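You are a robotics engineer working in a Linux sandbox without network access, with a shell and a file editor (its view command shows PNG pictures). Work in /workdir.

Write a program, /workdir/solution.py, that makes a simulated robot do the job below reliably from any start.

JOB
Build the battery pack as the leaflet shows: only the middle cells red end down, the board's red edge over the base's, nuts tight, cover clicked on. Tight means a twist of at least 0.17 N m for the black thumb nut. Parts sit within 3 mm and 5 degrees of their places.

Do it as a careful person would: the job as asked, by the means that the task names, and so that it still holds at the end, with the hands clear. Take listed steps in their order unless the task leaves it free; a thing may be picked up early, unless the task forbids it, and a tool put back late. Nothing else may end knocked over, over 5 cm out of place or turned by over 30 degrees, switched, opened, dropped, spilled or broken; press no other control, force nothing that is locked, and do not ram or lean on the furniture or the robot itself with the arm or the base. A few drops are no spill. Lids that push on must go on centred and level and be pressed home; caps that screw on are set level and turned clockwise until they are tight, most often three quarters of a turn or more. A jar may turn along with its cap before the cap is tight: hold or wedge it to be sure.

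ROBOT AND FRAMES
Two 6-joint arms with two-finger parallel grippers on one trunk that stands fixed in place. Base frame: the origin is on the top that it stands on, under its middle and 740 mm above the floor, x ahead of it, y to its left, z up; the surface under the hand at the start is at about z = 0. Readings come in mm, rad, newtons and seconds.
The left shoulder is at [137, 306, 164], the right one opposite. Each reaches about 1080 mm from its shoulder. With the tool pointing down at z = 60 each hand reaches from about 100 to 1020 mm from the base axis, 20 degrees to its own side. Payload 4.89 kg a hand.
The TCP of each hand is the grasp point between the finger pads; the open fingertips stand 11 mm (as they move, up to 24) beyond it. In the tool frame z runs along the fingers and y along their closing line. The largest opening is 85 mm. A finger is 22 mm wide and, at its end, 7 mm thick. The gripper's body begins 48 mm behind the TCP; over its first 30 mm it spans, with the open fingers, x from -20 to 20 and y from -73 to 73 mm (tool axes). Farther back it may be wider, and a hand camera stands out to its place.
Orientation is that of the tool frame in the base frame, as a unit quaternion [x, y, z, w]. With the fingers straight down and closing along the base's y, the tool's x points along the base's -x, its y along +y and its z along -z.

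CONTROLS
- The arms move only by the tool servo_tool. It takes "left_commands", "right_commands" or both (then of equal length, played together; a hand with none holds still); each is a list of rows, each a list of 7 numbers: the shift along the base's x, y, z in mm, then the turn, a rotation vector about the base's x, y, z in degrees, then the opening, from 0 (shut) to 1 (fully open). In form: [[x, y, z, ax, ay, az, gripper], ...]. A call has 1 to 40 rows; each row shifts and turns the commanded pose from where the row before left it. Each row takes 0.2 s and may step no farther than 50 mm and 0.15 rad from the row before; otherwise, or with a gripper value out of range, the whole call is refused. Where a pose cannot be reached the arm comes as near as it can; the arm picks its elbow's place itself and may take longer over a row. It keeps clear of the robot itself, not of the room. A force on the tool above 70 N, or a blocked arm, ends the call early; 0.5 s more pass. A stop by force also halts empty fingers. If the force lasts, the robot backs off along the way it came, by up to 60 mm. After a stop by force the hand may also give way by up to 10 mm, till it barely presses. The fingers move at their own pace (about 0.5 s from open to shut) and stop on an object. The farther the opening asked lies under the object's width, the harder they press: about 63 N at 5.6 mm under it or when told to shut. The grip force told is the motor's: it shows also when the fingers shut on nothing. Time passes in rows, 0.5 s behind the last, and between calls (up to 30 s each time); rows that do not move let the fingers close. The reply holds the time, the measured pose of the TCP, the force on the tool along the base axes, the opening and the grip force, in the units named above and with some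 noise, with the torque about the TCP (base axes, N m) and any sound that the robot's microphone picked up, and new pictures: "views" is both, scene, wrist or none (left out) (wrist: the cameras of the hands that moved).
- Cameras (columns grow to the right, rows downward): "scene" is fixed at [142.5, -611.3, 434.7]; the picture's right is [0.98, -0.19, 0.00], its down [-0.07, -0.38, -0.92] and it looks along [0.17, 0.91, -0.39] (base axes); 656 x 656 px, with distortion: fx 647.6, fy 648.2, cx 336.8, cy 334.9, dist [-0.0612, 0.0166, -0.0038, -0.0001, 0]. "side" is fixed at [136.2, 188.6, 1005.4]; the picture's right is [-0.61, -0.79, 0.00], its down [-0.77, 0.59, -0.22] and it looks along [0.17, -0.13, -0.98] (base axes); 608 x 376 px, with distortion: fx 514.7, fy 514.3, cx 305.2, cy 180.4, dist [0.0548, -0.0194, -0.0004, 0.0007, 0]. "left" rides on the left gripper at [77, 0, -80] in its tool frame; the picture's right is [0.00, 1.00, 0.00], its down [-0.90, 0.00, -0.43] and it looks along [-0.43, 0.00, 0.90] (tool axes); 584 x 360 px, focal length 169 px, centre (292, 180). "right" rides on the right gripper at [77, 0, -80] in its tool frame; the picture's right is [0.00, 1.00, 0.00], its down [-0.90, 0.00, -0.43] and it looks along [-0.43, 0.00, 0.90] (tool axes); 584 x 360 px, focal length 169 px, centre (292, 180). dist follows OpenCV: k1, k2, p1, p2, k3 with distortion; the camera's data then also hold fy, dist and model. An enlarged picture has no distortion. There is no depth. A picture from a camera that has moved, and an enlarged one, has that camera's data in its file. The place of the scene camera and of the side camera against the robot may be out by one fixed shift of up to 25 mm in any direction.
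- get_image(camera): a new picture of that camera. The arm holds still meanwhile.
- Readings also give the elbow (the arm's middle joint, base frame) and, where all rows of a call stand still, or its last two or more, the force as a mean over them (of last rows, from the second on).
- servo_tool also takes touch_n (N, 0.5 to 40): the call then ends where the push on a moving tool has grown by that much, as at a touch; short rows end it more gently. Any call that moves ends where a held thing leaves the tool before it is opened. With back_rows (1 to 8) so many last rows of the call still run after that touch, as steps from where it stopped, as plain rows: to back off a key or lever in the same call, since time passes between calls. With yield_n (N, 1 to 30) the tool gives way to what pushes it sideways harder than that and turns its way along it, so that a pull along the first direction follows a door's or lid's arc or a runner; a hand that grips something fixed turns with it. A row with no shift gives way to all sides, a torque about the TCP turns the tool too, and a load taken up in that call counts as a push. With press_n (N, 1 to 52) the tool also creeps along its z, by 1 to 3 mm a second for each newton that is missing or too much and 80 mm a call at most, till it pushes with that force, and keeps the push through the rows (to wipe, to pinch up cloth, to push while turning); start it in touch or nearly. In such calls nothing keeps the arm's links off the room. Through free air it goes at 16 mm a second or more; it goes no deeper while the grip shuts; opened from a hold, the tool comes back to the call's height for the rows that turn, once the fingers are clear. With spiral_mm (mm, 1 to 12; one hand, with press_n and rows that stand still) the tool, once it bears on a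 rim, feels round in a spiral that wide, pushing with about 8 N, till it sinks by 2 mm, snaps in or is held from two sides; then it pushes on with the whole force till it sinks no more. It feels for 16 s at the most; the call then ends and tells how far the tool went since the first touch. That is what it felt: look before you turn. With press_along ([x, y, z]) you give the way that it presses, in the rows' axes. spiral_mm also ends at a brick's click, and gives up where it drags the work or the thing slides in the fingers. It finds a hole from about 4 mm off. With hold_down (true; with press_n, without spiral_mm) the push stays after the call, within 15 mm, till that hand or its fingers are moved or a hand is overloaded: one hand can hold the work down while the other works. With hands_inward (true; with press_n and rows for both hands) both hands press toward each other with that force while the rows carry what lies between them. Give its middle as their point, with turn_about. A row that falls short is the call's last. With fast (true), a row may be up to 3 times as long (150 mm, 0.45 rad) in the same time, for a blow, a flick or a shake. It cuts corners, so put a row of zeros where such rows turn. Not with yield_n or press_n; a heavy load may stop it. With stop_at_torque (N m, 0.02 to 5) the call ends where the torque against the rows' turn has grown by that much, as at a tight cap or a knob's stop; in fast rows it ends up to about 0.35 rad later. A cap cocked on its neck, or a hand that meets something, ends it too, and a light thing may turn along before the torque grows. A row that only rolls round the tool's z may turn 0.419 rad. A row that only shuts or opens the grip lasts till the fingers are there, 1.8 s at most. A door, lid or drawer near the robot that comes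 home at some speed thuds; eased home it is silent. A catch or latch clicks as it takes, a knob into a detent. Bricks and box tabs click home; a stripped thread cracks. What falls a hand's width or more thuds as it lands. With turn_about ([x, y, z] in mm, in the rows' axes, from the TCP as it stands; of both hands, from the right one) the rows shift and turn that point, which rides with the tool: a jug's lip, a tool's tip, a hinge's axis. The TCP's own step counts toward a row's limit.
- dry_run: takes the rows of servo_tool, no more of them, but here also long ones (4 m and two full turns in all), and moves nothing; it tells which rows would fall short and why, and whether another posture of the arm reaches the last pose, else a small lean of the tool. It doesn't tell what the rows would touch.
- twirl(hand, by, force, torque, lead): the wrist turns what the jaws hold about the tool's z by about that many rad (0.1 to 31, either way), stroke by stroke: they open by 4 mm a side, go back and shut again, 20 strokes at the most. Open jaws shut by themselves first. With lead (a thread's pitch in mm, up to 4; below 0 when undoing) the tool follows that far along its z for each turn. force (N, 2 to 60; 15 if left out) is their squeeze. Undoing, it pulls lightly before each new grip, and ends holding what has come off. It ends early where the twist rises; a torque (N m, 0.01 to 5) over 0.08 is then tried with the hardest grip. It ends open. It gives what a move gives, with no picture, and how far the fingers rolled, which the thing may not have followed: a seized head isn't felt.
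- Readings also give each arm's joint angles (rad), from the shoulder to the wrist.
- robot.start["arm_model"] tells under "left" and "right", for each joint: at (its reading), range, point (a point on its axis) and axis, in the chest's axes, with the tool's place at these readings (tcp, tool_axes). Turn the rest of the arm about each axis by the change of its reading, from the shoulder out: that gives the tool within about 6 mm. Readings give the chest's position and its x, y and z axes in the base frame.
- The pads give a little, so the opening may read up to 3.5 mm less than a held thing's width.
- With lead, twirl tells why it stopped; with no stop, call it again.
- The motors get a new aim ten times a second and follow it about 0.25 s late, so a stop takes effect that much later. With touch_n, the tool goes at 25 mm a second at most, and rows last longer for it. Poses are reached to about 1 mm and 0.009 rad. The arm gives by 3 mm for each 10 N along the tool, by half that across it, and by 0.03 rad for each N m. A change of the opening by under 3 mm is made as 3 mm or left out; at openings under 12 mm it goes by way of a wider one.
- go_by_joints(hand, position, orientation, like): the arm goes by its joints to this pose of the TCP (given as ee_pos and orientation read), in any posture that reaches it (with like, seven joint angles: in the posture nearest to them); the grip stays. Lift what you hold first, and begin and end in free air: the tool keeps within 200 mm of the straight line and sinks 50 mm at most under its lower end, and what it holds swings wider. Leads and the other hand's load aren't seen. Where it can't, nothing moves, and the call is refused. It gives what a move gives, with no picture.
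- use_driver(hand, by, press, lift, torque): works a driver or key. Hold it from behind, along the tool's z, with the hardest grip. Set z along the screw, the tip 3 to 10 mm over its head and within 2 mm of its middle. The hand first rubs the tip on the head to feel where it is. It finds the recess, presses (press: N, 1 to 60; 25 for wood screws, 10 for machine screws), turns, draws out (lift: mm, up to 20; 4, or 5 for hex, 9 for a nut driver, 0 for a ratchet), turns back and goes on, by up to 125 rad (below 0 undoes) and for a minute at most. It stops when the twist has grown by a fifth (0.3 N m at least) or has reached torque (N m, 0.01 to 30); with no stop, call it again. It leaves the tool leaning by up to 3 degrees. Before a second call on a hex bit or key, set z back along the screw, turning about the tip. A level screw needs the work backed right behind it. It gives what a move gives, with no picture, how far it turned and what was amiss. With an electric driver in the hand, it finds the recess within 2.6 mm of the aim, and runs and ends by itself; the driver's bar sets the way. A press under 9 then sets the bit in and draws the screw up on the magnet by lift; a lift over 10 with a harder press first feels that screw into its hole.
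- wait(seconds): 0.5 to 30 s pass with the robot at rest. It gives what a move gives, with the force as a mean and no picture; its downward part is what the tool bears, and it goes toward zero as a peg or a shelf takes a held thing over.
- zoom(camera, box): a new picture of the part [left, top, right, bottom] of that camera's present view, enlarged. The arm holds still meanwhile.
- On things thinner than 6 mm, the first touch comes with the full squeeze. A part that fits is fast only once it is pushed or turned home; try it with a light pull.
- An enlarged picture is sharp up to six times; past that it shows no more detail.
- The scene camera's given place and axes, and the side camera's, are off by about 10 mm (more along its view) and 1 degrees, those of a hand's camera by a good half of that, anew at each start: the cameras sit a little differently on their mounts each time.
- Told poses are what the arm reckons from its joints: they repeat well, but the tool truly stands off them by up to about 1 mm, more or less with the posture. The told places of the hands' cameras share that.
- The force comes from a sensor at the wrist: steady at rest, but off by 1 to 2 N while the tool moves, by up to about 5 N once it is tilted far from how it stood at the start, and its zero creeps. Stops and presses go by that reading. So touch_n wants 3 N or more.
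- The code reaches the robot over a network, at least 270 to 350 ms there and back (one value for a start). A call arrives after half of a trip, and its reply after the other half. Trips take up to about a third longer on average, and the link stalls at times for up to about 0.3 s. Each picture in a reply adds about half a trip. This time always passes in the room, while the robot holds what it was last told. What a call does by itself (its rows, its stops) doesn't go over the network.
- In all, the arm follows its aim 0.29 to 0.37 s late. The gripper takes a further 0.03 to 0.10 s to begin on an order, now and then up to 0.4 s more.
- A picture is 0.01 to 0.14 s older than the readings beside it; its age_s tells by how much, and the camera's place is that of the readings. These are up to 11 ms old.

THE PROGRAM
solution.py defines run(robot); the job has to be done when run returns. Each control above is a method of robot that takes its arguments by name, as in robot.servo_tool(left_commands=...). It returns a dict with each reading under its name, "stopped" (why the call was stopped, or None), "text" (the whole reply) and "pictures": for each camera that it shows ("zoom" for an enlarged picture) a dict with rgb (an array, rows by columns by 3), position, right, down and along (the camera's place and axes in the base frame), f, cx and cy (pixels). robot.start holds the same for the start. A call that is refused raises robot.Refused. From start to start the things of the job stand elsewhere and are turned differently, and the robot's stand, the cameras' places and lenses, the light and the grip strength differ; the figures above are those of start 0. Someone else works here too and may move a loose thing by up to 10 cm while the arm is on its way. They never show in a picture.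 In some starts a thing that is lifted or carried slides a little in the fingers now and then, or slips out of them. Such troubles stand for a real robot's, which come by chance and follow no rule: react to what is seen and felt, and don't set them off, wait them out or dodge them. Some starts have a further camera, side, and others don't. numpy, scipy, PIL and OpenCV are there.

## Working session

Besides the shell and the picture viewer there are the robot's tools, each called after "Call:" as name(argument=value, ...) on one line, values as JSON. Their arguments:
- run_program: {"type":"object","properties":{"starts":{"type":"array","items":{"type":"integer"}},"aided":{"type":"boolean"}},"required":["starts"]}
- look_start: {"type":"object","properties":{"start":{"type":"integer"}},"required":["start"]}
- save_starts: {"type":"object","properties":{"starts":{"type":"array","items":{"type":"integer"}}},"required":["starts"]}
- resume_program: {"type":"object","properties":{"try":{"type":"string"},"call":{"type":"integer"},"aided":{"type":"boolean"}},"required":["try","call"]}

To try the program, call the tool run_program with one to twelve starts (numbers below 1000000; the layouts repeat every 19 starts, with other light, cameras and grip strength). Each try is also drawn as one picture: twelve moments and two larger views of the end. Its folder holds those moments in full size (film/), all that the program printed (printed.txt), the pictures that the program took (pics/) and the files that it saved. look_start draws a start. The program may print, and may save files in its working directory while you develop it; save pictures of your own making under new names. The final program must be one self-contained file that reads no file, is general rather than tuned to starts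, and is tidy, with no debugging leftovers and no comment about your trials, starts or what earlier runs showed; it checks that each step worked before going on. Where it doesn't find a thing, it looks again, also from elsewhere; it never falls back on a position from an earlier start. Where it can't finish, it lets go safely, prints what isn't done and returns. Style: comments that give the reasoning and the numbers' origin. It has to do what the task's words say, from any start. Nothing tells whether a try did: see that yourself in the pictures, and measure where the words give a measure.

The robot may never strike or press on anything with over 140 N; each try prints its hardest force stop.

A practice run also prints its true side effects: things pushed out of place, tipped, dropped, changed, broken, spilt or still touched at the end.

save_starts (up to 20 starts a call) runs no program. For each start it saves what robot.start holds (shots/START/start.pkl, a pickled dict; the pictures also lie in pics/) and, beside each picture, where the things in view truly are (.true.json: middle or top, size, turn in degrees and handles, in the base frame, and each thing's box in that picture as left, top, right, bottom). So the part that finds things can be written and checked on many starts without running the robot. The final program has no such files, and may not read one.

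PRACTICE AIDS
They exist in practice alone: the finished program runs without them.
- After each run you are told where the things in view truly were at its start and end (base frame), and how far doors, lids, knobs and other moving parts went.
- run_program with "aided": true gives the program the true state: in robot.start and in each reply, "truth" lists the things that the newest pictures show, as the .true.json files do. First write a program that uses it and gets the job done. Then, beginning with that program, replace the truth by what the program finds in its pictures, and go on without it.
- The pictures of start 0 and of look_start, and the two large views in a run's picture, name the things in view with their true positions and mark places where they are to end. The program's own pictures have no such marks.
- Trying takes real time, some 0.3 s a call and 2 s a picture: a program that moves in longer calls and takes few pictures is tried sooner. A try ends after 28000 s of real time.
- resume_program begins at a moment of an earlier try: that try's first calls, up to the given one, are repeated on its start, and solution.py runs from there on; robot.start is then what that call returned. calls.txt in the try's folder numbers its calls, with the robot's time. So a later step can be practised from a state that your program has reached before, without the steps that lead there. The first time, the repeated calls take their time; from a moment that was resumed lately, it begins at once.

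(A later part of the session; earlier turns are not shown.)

```bash
cd /workdir && cat src/i_work.py src/i_zplan.py
```

```text
# ---------------------------------------------------------------------------------------
# Moving about, looking and picking up
# ---------------------------------------------------------------------------------------

# Where each hand stops to look over the bench, at a height that clears the leaflets.
SURVEY = {"left": [(450, 460), (450, 330), (450, 190), (320, 210), (320, 380)],
          "right": [(450, 50), (450, -100), (450, -250), (450, -380), (310, -290), (310, -130), (310, 40),
                    (170, 240), (170, 90), (170, -50), (170, -200)]}
ELSEWHERE = (-35, 55), 75      # a second survey is shifted so, and turned by so many degrees
SURVEY_HEIGHT, SEARCH_HEIGHT = 270, 220
SURVEY_BOX = [110, 0, 475, 225]      # the part of the picture that the open fingers leave free
HOVER = 55
PICK_MARGINS, RELEASE_MARGINS = (20, 12, 7), (10, 6, 3.5)


class Worker:
    """Works with one arm at a time; the other waits upright over its foot."""

    def __init__(self, robot):
        self.robot, self.bench = robot, Bench()
        self.arms = [Arm(robot, "right"), Arm(robot, "left")]
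        self.arm, self.parked = None, []
        self.held, self.grasp, self.in_hand, self.held_width = None, None, None, 0
        self.picture = None      # the last close look
        self.lost = []           # parts that are no longer where they were seen

    # -- Moving

    def hub(self, arm, yaw=0.0):
        return pointing_down(HUB * [1, arm.sign, 1] + 420 * Z, yaw)

    def glide(self, arm, *corners):
        """Goes straight from corner to corner, where nothing stands; tells whether it could."""
        poses, q = [arm.pose], arm.q
        for corner in corners:
            line = arm.line(poses[-1], q, corner)
            if line is None:
                return False
            poses, q = poses + [T for T, _ in line], line[-1][1]
        if not arm.clear_of_robot(poses[1:]):
            return False
        arm.follow(poses[1:])
        return True

    def park(self, arm):
        up = raised(arm.pose, max(0, 330 - arm.pose[2, 3]))
        upright = swing(arm.pose[:3, 2], -Z) @ arm.pose
        for yaw in (yaw_of(upright) + pi, 0):
            hub = self.hub(arm, yaw)
            rest = arm.forward(np.r_[np.radians([50, 0, 25, 25, 90]), np.clip(arm.q[5], -2.5, 2.5)])[0]
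            if self.glide(arm, up, hub, rest):
                self.parked.append(arm)
                return
        raise Trouble(f"the {arm.side} arm can't make way")

    def use(self, arm):
        for other in self.arms:
            if other is not arm and other not in self.parked:
                self.park(other)
        if arm in self.parked:
            if not self.glide(arm, self.hub(arm)):
                raise Trouble(f"the {arm.side} arm can't get to work")
            self.parked.remove(arm)
        self.arm = arm

    def by_readiness(self):
        return sorted(self.arms, key=lambda arm: arm is not self.arm)

    def load(self):
        return None if self.held is None else apply(self.in_hand, self.held.kind.skin[::3])

    def travel(self, goal):
        """Takes the hand to a pose by a free way; tells whether there was one."""
        arm = self.arm
        way = self.bench.route(arm, arm.pose, arm.q, goal, self.load(), [self.held], self.held and arm.width)
        if way is None or not arm.clear_of_robot([T for T, _ in way]):
            return False
        arm.follow([T for T, _ in way])
        self.check_hold()
        return True

    # -- Looking

    def survey(self, aside=(0, 0), spin=0):
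        """Pictures of the whole bench, from two sides."""
        pictures = []
        for arm in self.arms[::-1]:
            self.use(arm)
            self.glide(arm, raised(arm.pose, max(0, SURVEY_HEIGHT - arm.pose[2, 3])))
            arm.grip(FULL_OPENING)
            stops = np.array(SURVEY[arm.side]) + aside
            for yaw, some in ((spin, stops), (spin - 150 * arm.sign, stops[::-1])):
                for x, y in some:
                    if self.glide(arm, pointing_down([x, y, SURVEY_HEIGHT], radians(yaw))):
                        pictures.append(zoom(arm, SURVEY_BOX))
        return pictures

    def look_round(self, point):
        """Pictures of the bench round a point, from five places."""
        pictures = []
        self.arm.opening = FULL_OPENING
        for offset in ((30, 0), (-40, -90), (100, -90), (100, 90), (-40, 90)):
            x, y = point[:2] + offset
            for yaw in (0, pi / 2, -pi / 2):
                if self.travel(pointing_down([np.clip(x, 170, 470), y, SEARCH_HEIGHT], yaw)):
                    pictures.append(zoom(self.arm, SURVEY_BOX))
                    break
        return pictures

    def lose(self, part, why):
        """Notes that a part has to be searched for, and gives the trouble to raise. It is
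        still given room where it was, as it may merely have been hard to see."""
        self.lost.append(part)
        return Trouble(f"the {part.kind.name} {why}")

    def search(self):
        """Finds the lost parts again: round their last places, else on the whole bench."""
        while self.lost:
            part = self.lost[-1]
            known = [other for other in self.bench.parts if other not in self.lost]
            found = find(self.look_round(part.middle), part.kind, 1, known, 1.8)
            found = found or find(self.survey(), part.kind, 1, known) or find(self.survey(*ELSEWHERE), part.kind, 1, known)
            if not found:
                raise GiveUp(f"the {part.kind.name} is nowhere to be seen")
            note("found", part.kind.name, 0, 0, part.pose, found[0].pose)
            self.lost.pop().pose = found[0].pose

    def around(self, part):
        """The solids that may hide some of a part."""
        near = [other for other in self.bench.parts if other is not part and norm(other.middle - part.middle) < 200]
        return [solid for other in near for solid in other.solids] + hiding(part.kind, part.pose) + ROBOT_BODY

    def sight(self, part):
        """Takes a close look at a part that lies on the bench, and corrects its pose.
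        Tells whether it is still about where it was."""
        kind, others = part.kind, self.around(part)
        picture = self.picture = zoom_on(self.arm, part.skin, 12)
        picture.fingers += self.held.solids if self.held else []
        guesses = [part.pose, *kind.lookalikes(part.pose)]
        if kind in (MODULE, FUSE, NUT):      # from afar their pins and hubs hardly show
            guesses += guesses_by_paint([picture], kind, apply(part.pose, kind.blot))
        results = []
        for guess in guesses:
            T, share = close_fit(picture, kind, kind.rested(guess), [15, 15, 0.7], [0.3, 0.3, 15],
                                 np.clip(kind.radius / 15, 1.5, 3), others)
            paint = paint_seen(picture, kind.shape, T, others)
            results.append((share + paint + 0.04 * (guess is part.pose), share, paint, T))
        _, share, paint, T = max(results, key=lambda result: result[0])
        note("sight", kind.name + str([round(float(r[0]), 2) for r in results[:3]]).replace(" ", ""), share, paint, part.pose, T, picture, kind)
        if share < 0.5 or paint < 0.15:
            return False
        part.pose = kind.spun_like(T, part.pose)
        return True

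    def sight_in_hand(self):
        """Finds how the held part sits between the pads, which let it slide only in their plane."""
        part, tool = self.held, self.arm.pose
        part.pose = tool @ self.in_hand
        picture = zoom_on(self.arm, part.skin, 20)
        T, share = close_fit(picture, part.kind, part.pose, [0.8, 0.4, 0.8], [0.3, 1.5, 0.3], 2, axes=tool)
        first = share
        if share < 0.85:      # it may have slid down, or turned between the pads
            pads = tool @ shift(z=fingertip(self.arm.width) - 6)
            for drop, twist in itertools.product((0, 3, 6, 10), (0, -6, 6)):
                guess = raised(pads @ turn(Y * radians(twist)) @ inv(pads) @ part.pose, -drop)
                slid, slid_share = close_fit(picture, part.kind, guess, [2, 0.4, 2], [0.3, 4, 0.3], 2.5, axes=tool)
                if slid_share > max(share, first + 0.1):
                    T, share = slid, slid_share
        note("in hand", part.kind.name + f"{first:.2f}", share, paint_seen(picture, part.kind.shape, T), part.pose, T, picture, part.kind, tool)
        if share > 0.5:
            self.in_hand, part.pose = inv(tool) @ T, T

    def check_hold(self):
        part = self.held
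        if part is not None:
            part.pose = self.arm.pose @ self.in_hand
            if self.arm.width < self.held_width - 4:
                self.held = None
                part.pose = part.kind.rested(raised(part.pose, -part.skin[:, 2].min()))
                raise self.lose(part, "has slipped out")

    # -- Picking up

    def approach(self, arm, stance):
        """An arm's poses and joint angles on its way down to a stance, or None. The way
        starts where the arm is if it is at work, else over the middle of the bench."""
        hub = self.hub(arm)
        way = [(arm.pose, arm.q) if arm is self.arm else (hub, arm.inverse(hub, arm.q_model))]
        corners = [raised(way[0][0], max(0, 200 - way[0][0][2, 3])), stance.above(HOVER + 60), stance.tool]
        for by_hub in ([], [placed(stance.tool, hub[:3, 3])]):
            way = way[:1]
            for corner in corners[:1] + by_hub + corners[1:]:
                line = arm.line(*way[-1], corner)
                if line is None:
                    break
                way += line
            else:
                return way[1:]
        return None

    def pick_up(self, part, stance):
        """Takes a part that the hand hovers over, and lifts it. Tells whether it did: a close
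        look may show that the part lies otherwise than thought, which calls for a new plan."""
        arm, width = self.arm, stance.grasp.width
        height = part.skin[:, 2].max() + 4 - apply(stance.tool, hand_skin(stance.opening, 7))[:, 2].min()
        moves = [-height * Z]
        if stance.aside.any():
            height, moves = 10, [-10 * Z, -stance.aside * [1, 1, 0], -stance.aside[2] * Z]
        # One look from where it hovers, and one just before the fingers go round the part.
        part.pose = stance.pose
        for look in range(2):
            if not self.sight(part):
                raise self.lose(part, "is not where it was")
            distance, angle = apart(stance.pose, part.pose)
            if angle > 0.2 or distance > max(3, stance.play):
                return False
            stance.pose = part.pose
            if look == 0 or apart(arm.pose, stance.above(height))[0] > 1.5:
                arm.settle(stance.above(height), 0.6)
        if not all(arm.feel(move, 6, 3) for move in moves):
            arm.refused.append(stance.tool)
            raise self.lose(part, "is not free to be taken")
        arm.grip(width - 9)
        arm.send(arm.still(2))
        if not width - 4.5 < arm.width < width + 2:
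            arm.grip(stance.opening)
            raise self.lose(part, "is not between the fingers")
        # The pads centre and square the part; the rest is as it was seen.
        planned, seen = inv(stance.grasp.T), inv(arm.pose) @ part.pose
        self.in_hand = shift(*apply(seen, stance.grasp.T[:3, 3]) * [1, 0, 1]) @ planned
        self.held, self.grasp, self.held_width = part, stance.grasp, arm.width
        note("gripped", part.kind.name, arm.width, 0, planned, seen)
        arm.follow([shift(*stance.aside + 4 * Z) @ arm.pose], 4)
        arm.follow([stance.above(HOVER)], 15)
        self.check_hold()
        return True

    def set_down(self, put):
        """Carries the held part to a place on the bench and lowers it by feel."""
        arm, part = self.arm, self.held
        if not self.travel(put.above(HOVER)):
            raise Trouble("no way to a free spot")
        self.sight_in_hand()
        home = put.pose @ inv(self.in_hand)
        arm.settle(raised(home, HOVER - 15), 0.8)
        if arm.feel((6 + home[2, 3] - arm.pose[2, 3]) * Z, 5, 3):
            arm.feel(-12 * Z, 3, 0.7)
        self.check_hold()
        if arm.pose[2, 3] > home[2, 3] + 5:
            self.bench.blocked.append(part.middle)
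            raise Trouble(f"something is in the way under the {part.kind.name}")
        self.let_go(put.opening)
        if not self.sight(part):
            raise self.lose(part, "did not stay where it was put")

    def let_go(self, opening):
        """Opens the fingers and draws them up."""
        arm = self.arm
        self.held.pose, self.held = arm.pose @ self.in_hand, None
        arm.grip(opening)
        arm.follow([raised(arm.pose, HOVER)], 10)

    def back_off(self):
        """After a trouble: draws the hand up, from under the trunk's plate first back."""
        arm = self.arm
        for move in (0 * Z, *(45 * sign * unit(arm.pose[:3, 2] * [1, 1, 0]) for sign in (-1, 1))):
            points = apply(shift(*move) @ arm.pose, hand_skin(round(arm.width), 7))
            if min(solid.distance(points + rise * Z).min() for solid in ROBOT_BODY for rise in (20, 60)) > 2:
                arm.feel(move + 3 * Z, 15)
                arm.feel(max(0, min(70, 200 - arm.pose[2, 3])) * Z, 15, 5)
                break
        try:
            self.check_hold()
        except Trouble as trouble:
            print(trouble)


# ---------------------------------------------------------------------------------------
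# Choosing grasps
# ---------------------------------------------------------------------------------------

class Planner:
    """Finds the next transfer that brings one of some like parts nearer to a goal pose.

    Where no firm grasp fits both the part as it lies and the goal, the part is set down in
    the open on the way, once or twice, and taken anew. With no goal, any open place will do.
    play: the least room that the hand has to have as it takes the part."""

    def __init__(self, worker, bench, parts, goal, play=0):
        self.worker, self.bench, self.parts, self.goal, self.play = worker, bench, parts, goal, play
        self.kind, self.reached = parts[0].kind, {}
        self.grasps = GRASPS[self.kind]
        for name in ("stopovers", "stances", "leads_on", "serves"):
            setattr(self, name, lru_cache(None)(getattr(self, name)))

    def stopovers(self, part):
        """The part as it could be set down in the open."""
        poses = [shift(*spot) @ turn(Z * yaw) @ rest for spot in self.bench.free_spots(part)
                 for rest in self.kind.rests for yaw in self.kind.yaws(rest, 12)]
        return [Part(self.kind, T) for T in poses if self.bench.room(apply(T, self.kind.skin), [part]) > 8]

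    def stances(self, part, place, grasp, picking):
        """The hand's stances at a part that is at some place (None: at the goal), roomiest first."""
        pose = self.goal if place is None else place.pose
        found = self.bench.stances(part, pose, grasp, PICK_MARGINS if picking else RELEASE_MARGINS)
        # For a pick the camera has to look down on the part.
        return sorted((s for s in found if not picking or s.tool[2, 0] > -0.5 and s.play > self.play), key=lambda s: -s.play)

    def stands(self, arm, part, stance):
        """Whether an arm can take a stance. Only of the arm at work can the robot be asked."""
        if (arm, stance) not in self.reached:
            way = self.worker.approach(arm, stance)
            fits = way and self.bench.arm_room(arm, way[-1][1], [part]) > 3 and not arm.was_refused(stance.tool)
            self.reached[arm, stance] = way if fits else None
        way = self.reached[arm, stance]
        if isinstance(way, list) and arm is self.worker.arm:
            self.reached[arm, stance] = way = arm.clear_of_robot([T for T, _ in way])
            arm.refused += [] if way else [stance.tool]
        return bool(way)

    def serves(self, arm, part, grasp, stops):
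        """Whether a part that is held so can get to the goal with so many stopovers."""
        if not stops:
            return grasp.firm and any(self.stands(arm, part, put) for put in self.stances(part, None, grasp, False))
        return any(self.leads_on(part, place, stops - 1) and self.stands(arm, part, put)
                   for place in self.stopovers(part) for put in self.stances(part, place, grasp, False))

    def leads_on(self, part, place, stops):
        """Whether a part can get to the goal from a place, with so many stopovers."""
        if self.goal is None:
            return self.kind.rest_number(place.pose) < self.kind.usual
        return any(self.serves(arm, part, grasp, stops) and self.stands(arm, part, pick)
                   for arm in self.worker.by_readiness() for grasp in self.grasps
                   for pick in self.stances(part, place, grasp, True))

    def transfers(self, stops):
        """All pairs of stances with one grasp: roomy ones, plain grasps and little turning first."""
        found, now = [], self.worker.arm.pose
        for part, (number, grasp) in itertools.product(self.parts, enumerate(self.grasps)):
            picks = self.stances(part, part, grasp, True)
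            places = self.stopovers(part) if stops else [None] * grasp.firm
            for place in places if picks else []:
                for pick, put in itertools.product(picks, self.stances(part, place, grasp, False)):
                    turning = angle_between(now, pick.tool) + angle_between(pick.tool, put.tool)
                    merit = min(pick.play, 6) + min(put.play, 3) - 0.3 * turning - 0.5 * (number // 2)
                    found.append((merit, part, pick, put, place))
        return [transfer[1:] for transfer in sorted(found, key=lambda transfer: -transfer[0])]

    def route(self, arm, part, pick, put, clear):
        """The way to hover over the part, if there is a way on from there with it."""
        arm.opening = pick.opening
        there = self.bench.route(arm, arm.pose, arm.q, pick.above(HOVER))
        if not there or not arm.line(*there[-1], pick.tool) or not arm.clear_of_robot([T for T, _ in there]):
            self.reached[arm, pick] = False
            return None
        load = apply(inv(pick.grasp.T), self.kind.skin[::3])
        on = self.bench.route(arm, *there[-1], put.above(clear), load, [part], pick.grasp.width)
        if not on or not arm.line(*on[-1], put.tool) or not arm.clear_of_robot([T for T, _ in there + on]):
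            self.reached[arm, put] = False
            return None
        return [T for T, _ in there]

    def begin(self, clear=HOVER):
        """Brings a hand over a part. Gives the part, the two stances, and whether the second
        is at the goal, which is come to from so high above. None if there is no way."""
        for stops in [1] if self.goal is None else range(3):
            transfers = self.transfers(stops)
            for arm in self.worker.by_readiness():
                for part, pick, put, place in transfers:
                    def sound():
                        return (self.stands(arm, part, pick) and (not stops or self.leads_on(part, place, stops - 1))
                                and self.stands(arm, part, put))
                    if sound():
                        if arm is not self.worker.arm:
                            self.worker.use(arm)
                            self.serves.cache_clear()
                            self.leads_on.cache_clear()
                        route = sound() and self.route(arm, part, pick, put, HOVER if stops else clear)
                        if route:
                            note("chosen", part.kind.name, arm.side, stops, pick.grasp.lean, pick.opening, round(pick.play, 1), pick.aside, put.opening, round(put.play, 1))
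                            arm.follow(route)
                            return part, pick, put, not stops
        return None
```

```bash
cd /workdir && cat src/f_parts.py src/h_plan.py
```

```text
# ---------------------------------------------------------------------------------------
# The parts. Each one's frame has its origin in the middle of the face that it is seated
# on, z up and x toward the pack's red end.
# ---------------------------------------------------------------------------------------

CELL_PLACES = [(x, y) for x in (-24, 0, 24) for y in (-17.5, 17.5)]
STUDS = (-47, 47)
STUD_TOP = 89


def base_shape():
    shape = Shape(3)
    shape.box((-69, 69), (-38, 38), (0, 6), "black", 1).box((-61.2, 61.2), (-31.2, 31.2), (6, 13), "black", 1)
    for x in (-24, 0, 24):
        shape.patch((x - 5.1, x + 5.1), (-24.1, 24.1), (13.3, 13.3), Z, None)
    shape.patch((52.8, 58.9), (-27.1, 27.1), (13.3, 13.3), Z, "red")
    shape.patch((62.8, 68.8), (-33.3, 33.3), (6.3, 6.3), Z, "red")
    for x in STUDS:
        shape.cylinder(2.4, (13, STUD_TOP - 3), None, x, rims=())
    return shape


def holder_shape():
    # The holes' rims show at the foot of their chamfers, 1.1 mm under the faces.
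    shape = Shape(3).box((-58, 58), (-29, 29), (0, 18), "white", slack=1.3)
    for z, up in ((16.9, 1), (1.1, -1)):
        for x, y in CELL_PLACES:
            shape.disc(9.35, x, y, z, None, up)
        for x in STUDS:
            shape.disc(2.8, x, 0, z, None, up)
    return shape


def cell_shape():
    shape = Shape(2, is_round=True).cylinder(9, (0, 56.5), "teal", rims=(-1,), rounding=0.8)
    shape.cylinder(9, (56.5, 65), "red", rims=(1,), rounding=0.8)
    outward = shape.circle(9, 2)
    shape.add_edges(9 * outward + 56.5 * Z, np.cross(Z, outward), outward, outward)
    return shape.disc(8.5, 0, 0, 65, "red").disc(4.1, 0, 0, 65, None).disc(8.45, 0, 0, 0, None, -1).disc(7.3, 0, 0, 0, None, -1)


def spacer_shape():
    shape = Shape(1.5, is_round=True).cylinder(7.5, (0, 29), "blue")
    return shape.disc(2.95, 0, 0, 29, None).disc(2.95, 0, 0, 0, None, -1)


def board_shape():
    shape = Shape(2.5).box((-58, 58), (-29, 29), (0, 1.6), "green")
    shape.patch((53, 58), (-27.2, 27.2), (1.7, 1.7), Z, "red")
    for x in STUDS:
        shape.disc(3.3, x, 0, 1.6, None)
    for x, y in itertools.product((-24, 0, 24), (-22, 22)):
        shape.disc(3, x, y, 1.7, None).patch((x + 8, x + 14), (y - 1.6, y + 1.6), (1.7, 1.7), Z, None)
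    shape.box((-27, -5), (-11, 11), (1.6, 13), "white").box((5, 27), (-11, 11), (1.6, 13), "black")
    for y in MODULE_PINS:
        shape.disc(1.3, -16, y, 13, None)
    for y in FUSE_BLADES:
        shape.patch((14.15, 17.85), (y - 4, y + 4), (13, 13), Z, None)
    return shape


def nut_shape():
    shape = Shape(1.5, is_round=True).cylinder(6, (0, 7), "black", rims=(-1,)).cylinder(12.5, (7, 16), "black")
    return shape.disc(2.8, 0, 0, 16, None).disc(2.8, 0, 0, 0, None, -1)


MODULE_PINS, FUSE_BLADES, PIN_LENGTH = (6, -1.5, -6), (-4.7, 4.7), 7


def module_shape():
    shape = Shape(1.2).box((-7, 7), (-13, 13), (0, 14), "purple", 0.8)
    for y in MODULE_PINS:
        shape.cylinder(0.75, (-PIN_LENGTH, 0), None, 0, y, rims=())
    return shape


def fuse_shape():
    shape = Shape(1).box((-2.75, 2.75), (-9.5, 9.5), (0, 13), "yellow", 0.6)
    for y in FUSE_BLADES:
        shape.box((-0.4, 0.4), (y - 2.6, y + 2.6), (-PIN_LENGTH, 0), None)
    return shape


def cover_shape():
    shape = Shape(4).box((-65, 65), (-35, 35), (0, 111), "orange", 3)
    shape.box((-34, 34), (-7, 7), (111, 131), "grey", 3)
    return shape.patch((-42, 42), (-35.1, -35.1), (41, 80), -Y, "grey")


class Kind:
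    """A sort of part.

    paints: the colours by which it is first picked out. rests: the turns from upright in
    which it is laid out, and falls: those in which it may lie after a fall. symmetry: how
    many turns about its z look alike, 0 for a round part. props: the heights and tilts
    (degrees) at which it may be borne, and play: how far off these it may be."""

    def __init__(self, name, shape, paints, rests, falls, symmetry, props=((0, 0),), play=(0.7, 0.7)):
        self.name, self.shape, self.paints, self.symmetry = name, shape, paints, symmetry
        self.props, self.play, self.usual = props, play, len(rests)
        self.skin = np.vstack([solid.skin(4) for solid in shape.solids])
        self.middle = (self.skin.min(axis=0) + self.skin.max(axis=0)) / 2
        self.radius = norm(self.skin - self.middle, axis=1).max()
        painted = shape.spots[np.isin(shape.colours, paints), 0]
        self.blot = (painted.min(axis=0) + painted.max(axis=0)) / 2 * [symmetry > 0, symmetry > 0, 1]
        self.blot_width = np.sqrt(np.ptp(painted[:, :2], axis=0).prod())
        self.rests = []      # poses on the bench, with the blot of paint over the origin
        for rotvec in rests + falls:
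            T = turn(rotvec) @ shift(*-self.blot)
            self.rests.append(shift(z=-apply(T, self.skin)[:, 2].min()) @ T)

    def rest_number(self, T):
        """Which of the rests a pose is nearest to: by the part's axis that points up."""
        ups = np.array([rest[2, :3] for rest in self.rests])
        return int(np.argmax(ups @ T[2, :3]) if self.symmetry else np.argmin(abs(ups[:, 2] - T[2, 2])))

    def rested(self, T):
        """The pose with its height and tilt made exactly those of the nearest rest."""
        if self.play[0] > 1:
            return T
        rest, middle = self.rests[self.rest_number(T)], apply(T, self.middle)
        up = rest[2, :3] if self.symmetry or rest[2, 2] ** 2 > 0.5 else unit(T[2, :3] * [1, 1, 0])
        heights = apply(rest, self.middle)[2] + np.array(self.props)[:, 0]
        middle[2] = heights[np.argmin(abs(heights - middle[2]))]
        return placed(swing(T[:3, :3] @ up, Z) @ T, middle) @ shift(*-self.middle)

    def lookalikes(self, T):
        """The pose with the part's ends swapped, if only paint or small pins tell them apart."""
        if self is CELL:
            return [T @ shift(z=2 * self.middle[2]) @ turn(Y * pi)]
        return [T @ turn(Z * pi)] if self in (BOARD, COVER, MODULE) else []

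    def spun_like(self, T, other):
        """Of the poses that look just as T does, the one nearest to another."""
        if not self.symmetry:
            return placed(swing(other[:3, 2], T[:3, 2]) @ other, T[:3, 3])
        spins = [T @ turn(Z * 2 * pi * i / self.symmetry) for i in range(self.symmetry)]
        return min(spins, key=lambda spin: angle_between(spin, other))

    def yaws(self, rest, count):
        """Turns about the vertical, 1/count of a round apart, without those that look alike."""
        repeats = (self.symmetry or count) if abs(rest[2, 2]) > 0.9 else 1
        return np.arange(max(1, count // repeats)) * 2 * pi / count


UPRIGHT, OVER, LYING = 0 * X, pi * X, pi / 2 * Y
BASE = Kind("base", base_shape(), ["red"], [UPRIGHT], [], 1)
HOLDER = Kind("holder", holder_shape(), ["white"], [UPRIGHT], [], 2)
# Cells stand on the bench or 6 mm higher in their rack; the board may lean on its cradle.
CELL = Kind("cell", cell_shape(), ["teal", "red"], [UPRIGHT, OVER], [LYING], 0, [(0, 0), (6, 0)])
SPACER = Kind("spacer", spacer_shape(), ["blue"], [UPRIGHT], [LYING], 0)
BOARD = Kind("board", board_shape(), ["green"], [UPRIGHT], [], 1, [(0, 0), (14, 0), (11, 10), (11, -10)], (6, 8))
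NUT = Kind("nut", nut_shape(), ["black"], [UPRIGHT], [OVER], 0)
MODULE = Kind("module", module_shape(), ["purple"], [LYING, -LYING], [OVER], 1)
FUSE = Kind("fuse", fuse_shape(), ["yellow"], [LYING], [], 2)
COVER = Kind("cover", cover_shape(), ["orange"], [UPRIGHT, -pi / 2 * X, pi / 2 * X], [], 1)
NEEDED = {COVER: 1, BOARD: 1, HOLDER: 2, CELL: 6, BASE: 1, SPACER: 2, MODULE: 1, FUSE: 1, NUT: 2}


class Part:
    """One real part and where it is thought to be."""

    def __init__(self, kind, pose):
        self.kind, self.pose = kind, pose

    @property
    def middle(self):
        return apply(self.pose, self.kind.middle)

    @property
    def skin(self):
        return apply(self.pose, self.kind.skin)

    @property
    def solids(self):
        return [solid.moved(self.pose) for solid in self.kind.shape.solids]

    def distance(self, points):
        return np.min([solid.distance(points) for solid in self.solids], axis=0)

    def overlaps(self, other):
        distance = norm(self.middle - other.middle)
        if distance > self.kind.radius + other.kind.radius:
            return False
        return distance < 12 or min(self.distance(other.skin).min(), other.distance(self.skin).min()) < -3


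# ---------------------------------------------------------------------------------------
# Grasps
# ---------------------------------------------------------------------------------------

class Grasp:
    """A way to hold a part.

    tips: the point between the fingertips, in the part's frame. The fingers point along
    -up, leaning by so many degrees about the line along which they close. A part is seated
    only from a firm grasp; the others serve to stand it up or to get it out of a corner."""

    def __init__(self, tips, closing, width, lean, up, firm, flip):
        along = apply(turn(closing * radians(lean)), -up)
        closing = -closing if flip else closing
        self.T = frame(np.cross(closing, along), closing, along, tips) @ shift(z=-fingertip(width))
        self.width, self.lean, self.firm = width, abs(lean), firm


def grasps(tips, closing, width, leans=(0,), up=Z, firm=True):
    return [Grasp(tips, closing, width, lean, up, firm, flip) for lean in leans for flip in (False, True)]


def plug_grasps(low, width, firm, others):
    """Grasps for a flat plug that lies on either side. With the fingers leaning, a quarter
    turn brings its pins down. low: the x of the pads' corner next to the bench. The other
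    two give the z of the fingertips' middle for each lean."""
    return [grasp for lean, z in {**firm, **others}.items() for side in (-1, 1)
            for grasp in grasps((side * (low + 11 * abs(cos(radians(lean)))), 0, z), Y, width, [side * lean], firm=lean in firm)]


GRASPS = {
    BASE: grasps((0, 0, 7.5), Y, 62.4),
    HOLDER: [grasp for x in (0, -20, 20) for grasp in grasps((x, 0, 4), Y, 58)]
    + grasps((0, 0, 7), Y, 58, [25], firm=False),
    # Only 15 mm of a cell: the inner finger has to fit between the two rows of cells.
    CELL: [grasp for z, up in ((50, Z), (15, -Z)) for grasp in grasps((0, 0, z), Y, 18, up=up)
           + grasps((0, 0, z - 4 * up[2]), Y, 18, (45, 30, 60), up, firm=False)],
    SPACER: grasps((0, 0, 17), Y, 15) + grasps((1.5, 0, 15), Y, 15, (45, 25), firm=False),
    # The board is thin, so it is held by its two sockets.
    BOARD: grasps((0, 0, 3.8), Y, 22) + grasps((0, 0, 6.5), Y, 22, (-20, 20), firm=False),
    NUT: grasps((0, 0, 8.5), Y, 25) + grasps((-2, 0, 8.5), Y, 25, (20, 35), firm=False),
    MODULE: plug_grasps(-4.5, 26, {45: 3.2, 35: 4.7, 55: 2}, {90: 7, 72: 5, 108: 9, 130: 11, 135: 5.5}) + grasps((0, 0, 4), Y, 26),
    FUSE: plug_grasps(-2, 19, {35: 3.2, 45: 1.7, 55: 0.5}, {90: 6, 72: 2, 108: 11, 130: 12}) + grasps((0, 0, 4), Y, 19),
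    # A cover that lies on its side is taken by the ends of its handle.
    COVER: grasps((0, 0, 113.5), Y, 14) + grasps((0, 0, 117), Y, 14, (-25, 25), firm=False) + [
        grasp for lean in (45, 60, 75, 90) for side in (-1, 1)
        for grasp in grasps((0, side * (90 - lean) / 15, 117 + lean / 10), X, 68, [side * lean], firm=False)],
}


def twins(kind):
    """The moves of a part that leave it as it was. A spacer has two like ends."""
    count = kind.symmetry or 12
    spins = [turn(Z * 2 * pi * i / count) for i in range(count)]
    if kind is SPACER:
        spins += [shift(z=2 * kind.middle[2]) @ turn(Y * pi) @ T for T in spins]
    return spins


@lru_cache(64)
def hand_skin(opening, step):
    """Points on the gripper, closest together on the pads."""
    fingers = finger_solids(opening)
    pads = fingers[0:2] + fingers[5:7]
    return np.vstack([solid.skin(step if solid in pads else 1.5 * step) for solid in fingers]
                     + [solid.skin(3 * step) for solid in HAND_BODY])


# ---------------------------------------------------------------------------------------
# The bench, and ways across it
# ---------------------------------------------------------------------------------------

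# The trunk's foot, its plate and its pole, and the two arms' feet.
ROBOT_BODY = [rod(50, (0, 80)), block((-75, 77), (-29, 29), (79, 107)), block((-150, 25), (-25, 25), (105, 700)),
              rod(80, (0, 100), 60, 420), rod(80, (0, 100), 60, -420)]
HUB = np.array([330, 200, 0])      # over the middle of the bench, on an arm's own side
AMPLE = 15.0                       # more room than this is no better


class Bench:
    """All that is known of what stands on the bench."""

    def __init__(self):
        self.parts, self.columns = [], KDTree([[0, 0, 0]])
        self.blocked = []      # spots that seemed free but were not

    def set_relief(self, points):
        for solid in ROBOT_BODY:
            points = points[solid.distance(points) > 8]
        # What reaches the top of the relief is a leaflet, which leans on to 270 mm.
        points = np.r_[points, points[points[:, 2] > 165] + [20, 0, 45], points[points[:, 2] > 165] + [40, 0, 90]]
        # Only edges are seen, so all that lies under one counts as solid.
        columns = [points[points[:, 2] > z] * [1, 1, 0] + z * Z for z in np.arange(4, 290, 5)]
        self.columns = KDTree(np.unique(np.round(np.vstack([points, *columns]) / 2), axis=0) * 2)

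    def with_parts(self, parts):
        """The bench as it would be with other parts on it."""
        bench = copy(self)
        bench.parts = parts
        return bench

    def distances(self, points, but, reach):
        """For each point, how far it is from anything but the bench top and the given parts."""
        distances = np.minimum(self.columns.query(points, distance_upper_bound=reach)[0], reach)
        solids = [solid for part in self.parts if part not in but for solid in part.solids]
        low, high = points.min(axis=0), points.max(axis=0)
        for solid in solids + ROBOT_BODY:
            size = abs(solid.T[:3, :3]) @ solid.half + reach
            middle = solid.T[:3, 3]
            if (middle - size < high).all() and (middle + size > low).all():
                near = (abs(points - middle) < size).all(axis=1)
                distances[near] = np.minimum(distances[near], solid.distance(points[near]))
        return distances

    def room(self, points, but=()):
        return self.distances(points, but, AMPLE).min()

    def arm_room(self, arm, q, but=()):
        """The room round the arm's shoulder, forearm and wrist, taken as balls."""
        joints = arm.forward(q)[1]
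        centres = np.array([joints[1], (joints[2] + joints[3]) / 2, *joints[3:5]])
        return (np.minimum(self.distances(centres, but, 90), centres[:, 2]) - [75, 50, 62, 62]).min()

    def route(self, arm, start, q, goal, load=None, but=(), opening=None):
        """The lowest free way up, across and down, as poses and joint angles, or None.

        load: points on what the hand holds, in the tool frame. Low ways come first, as
        what slips out of the fingers then doesn't fall far."""
        body = hand_skin(round(opening or arm.opening), 7)
        body = body if load is None else np.r_[body, load]
        depth = max(T[2, 3] - apply(T, body)[:, 2].min() for T in (start, goal))
        for height, by_hub in itertools.product((0, 105, 150, 200, 290), (False, True)):
            z = max(height + depth, start[2, 3], goal[2, 3])
            corners = [placed(T, [*T[:2, 3], z]) for T in (start, goal)]
            if by_hub:
                corners.insert(1, placed(swing(start[:3, 2], -Z) @ start, HUB * [1, arm.sign, 1] + z * Z))
            way, last, angles = [], start, q
            for corner in [*corners, goal]:
                line = arm.line(last, angles, corner)
                if line is None:
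                    break
                way, (last, angles) = way + line, line[-1]
            else:
                if self.passable(arm, [(start, q), *way], body, z, but):
                    return way
        return None

    def passable(self, arm, way, body, z, but):
        """Whether a way has room: ample on its level stretch, less where it starts and ends."""
        for (A, _), (B, q) in zip(way, way[1:]):
            level = min(A[2, 3], B[2, 3]) > z - 1
            if not np.allclose(A, B, atol=0.01):
                poses = np.array([between(A, B, share, roll_between(A, B)) for share in (0.25, 0.5, 0.75, 1)])
                points = np.vstack([apply(T, body) for T in poses])
                if min(self.room(points, but), points[:, 2].min()) < (10 if level else 2):
                    return False
                if self.arm_room(arm, q, but) < 3:
                    return False
        return True

    def stance(self, part, pose, grasp, margins):
        """How the hand can stand to take or leave a part at a pose, or None.

        margins: by how much the fingers may open, widest first."""
        tool = pose @ grasp.T
        if tool[2, 2] > 0.1 or apply(tool, hand_skin(grasp.width, 7))[:, 2].min() < 0.3:
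            return None
        play, opening = 0.5, None
        for margin in margins:
            wide = min(grasp.width + margin, FULL_OPENING)
            room = self.room(apply(tool, hand_skin(wide, 2.5)), [part])
            if min(room, margin / 2) > play:
                play, opening = min(room, margin / 2), wide
            if room > margin / 2 or room < -margin / 2 - 2:
                break
        if opening is None:
            return None
        # The way out leads straight up, or from under the trunk's plate first to the side.
        hand, ahead = apply(tool, hand_skin(opening, 7)), unit(tool[:3, 2] * [1, 1, 0])
        body = np.r_[hand, apply(pose, part.kind.skin[::3])]
        for rise, aside in ((0, 0 * Z), (6, -45 * ahead), (20, 45 * ahead)):
            shifts = [rise * Z, rise * Z + aside / 2, *(aside + (rise + more) * Z for more in (0, 30, 60))]
            if all(solid.distance(body + move).min() > 2 for solid in ROBOT_BODY for move in shifts):
                if not rise or all(self.room(hand + move) > 1 for move in shifts):
                    return Stance(pose, grasp, opening, play + room / 10, rise * Z + aside)
        return None

    def stances(self, part, pose, grasp, margins):
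        return list(filter(None, (self.stance(part, pose @ twin, grasp, margins) for twin in twins(part.kind))))

    def free_spots(self, part, count=6):
        """Places in the middle of the bench with the most room round them."""
        spots = lattice(np.arange(150, 440, 10), np.arange(-270, 280, 10), [6])
        room, best = self.distances(spots, [part], 150), []
        room = np.minimum(room, self.distances(spots + 90 * Z, [part], 150))
        for spot in self.blocked:
            room = np.minimum(room, norm((spots - spot)[:, :2], axis=1) - 30)
        for _ in range(count):
            best.append(spots[room.argmax()] * [1, 1, 0])
            room[norm(spots - best[-1], axis=1) < 70] = -1
        return best


class Stance:
    """The hand at a part: the part's pose, the grasp, the fingers' opening, the play that
    this leaves, and the shift by which the hand first leaves."""

    def __init__(self, pose, grasp, opening, play, aside):
        self.pose, self.grasp, self.opening, self.play, self.aside = pose, grasp, opening, play, aside

    @property
    def tool(self):
        return self.pose @ self.grasp.T

    def above(self, height):
        return shift(*self.aside + height * Z) @ self.tool
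```

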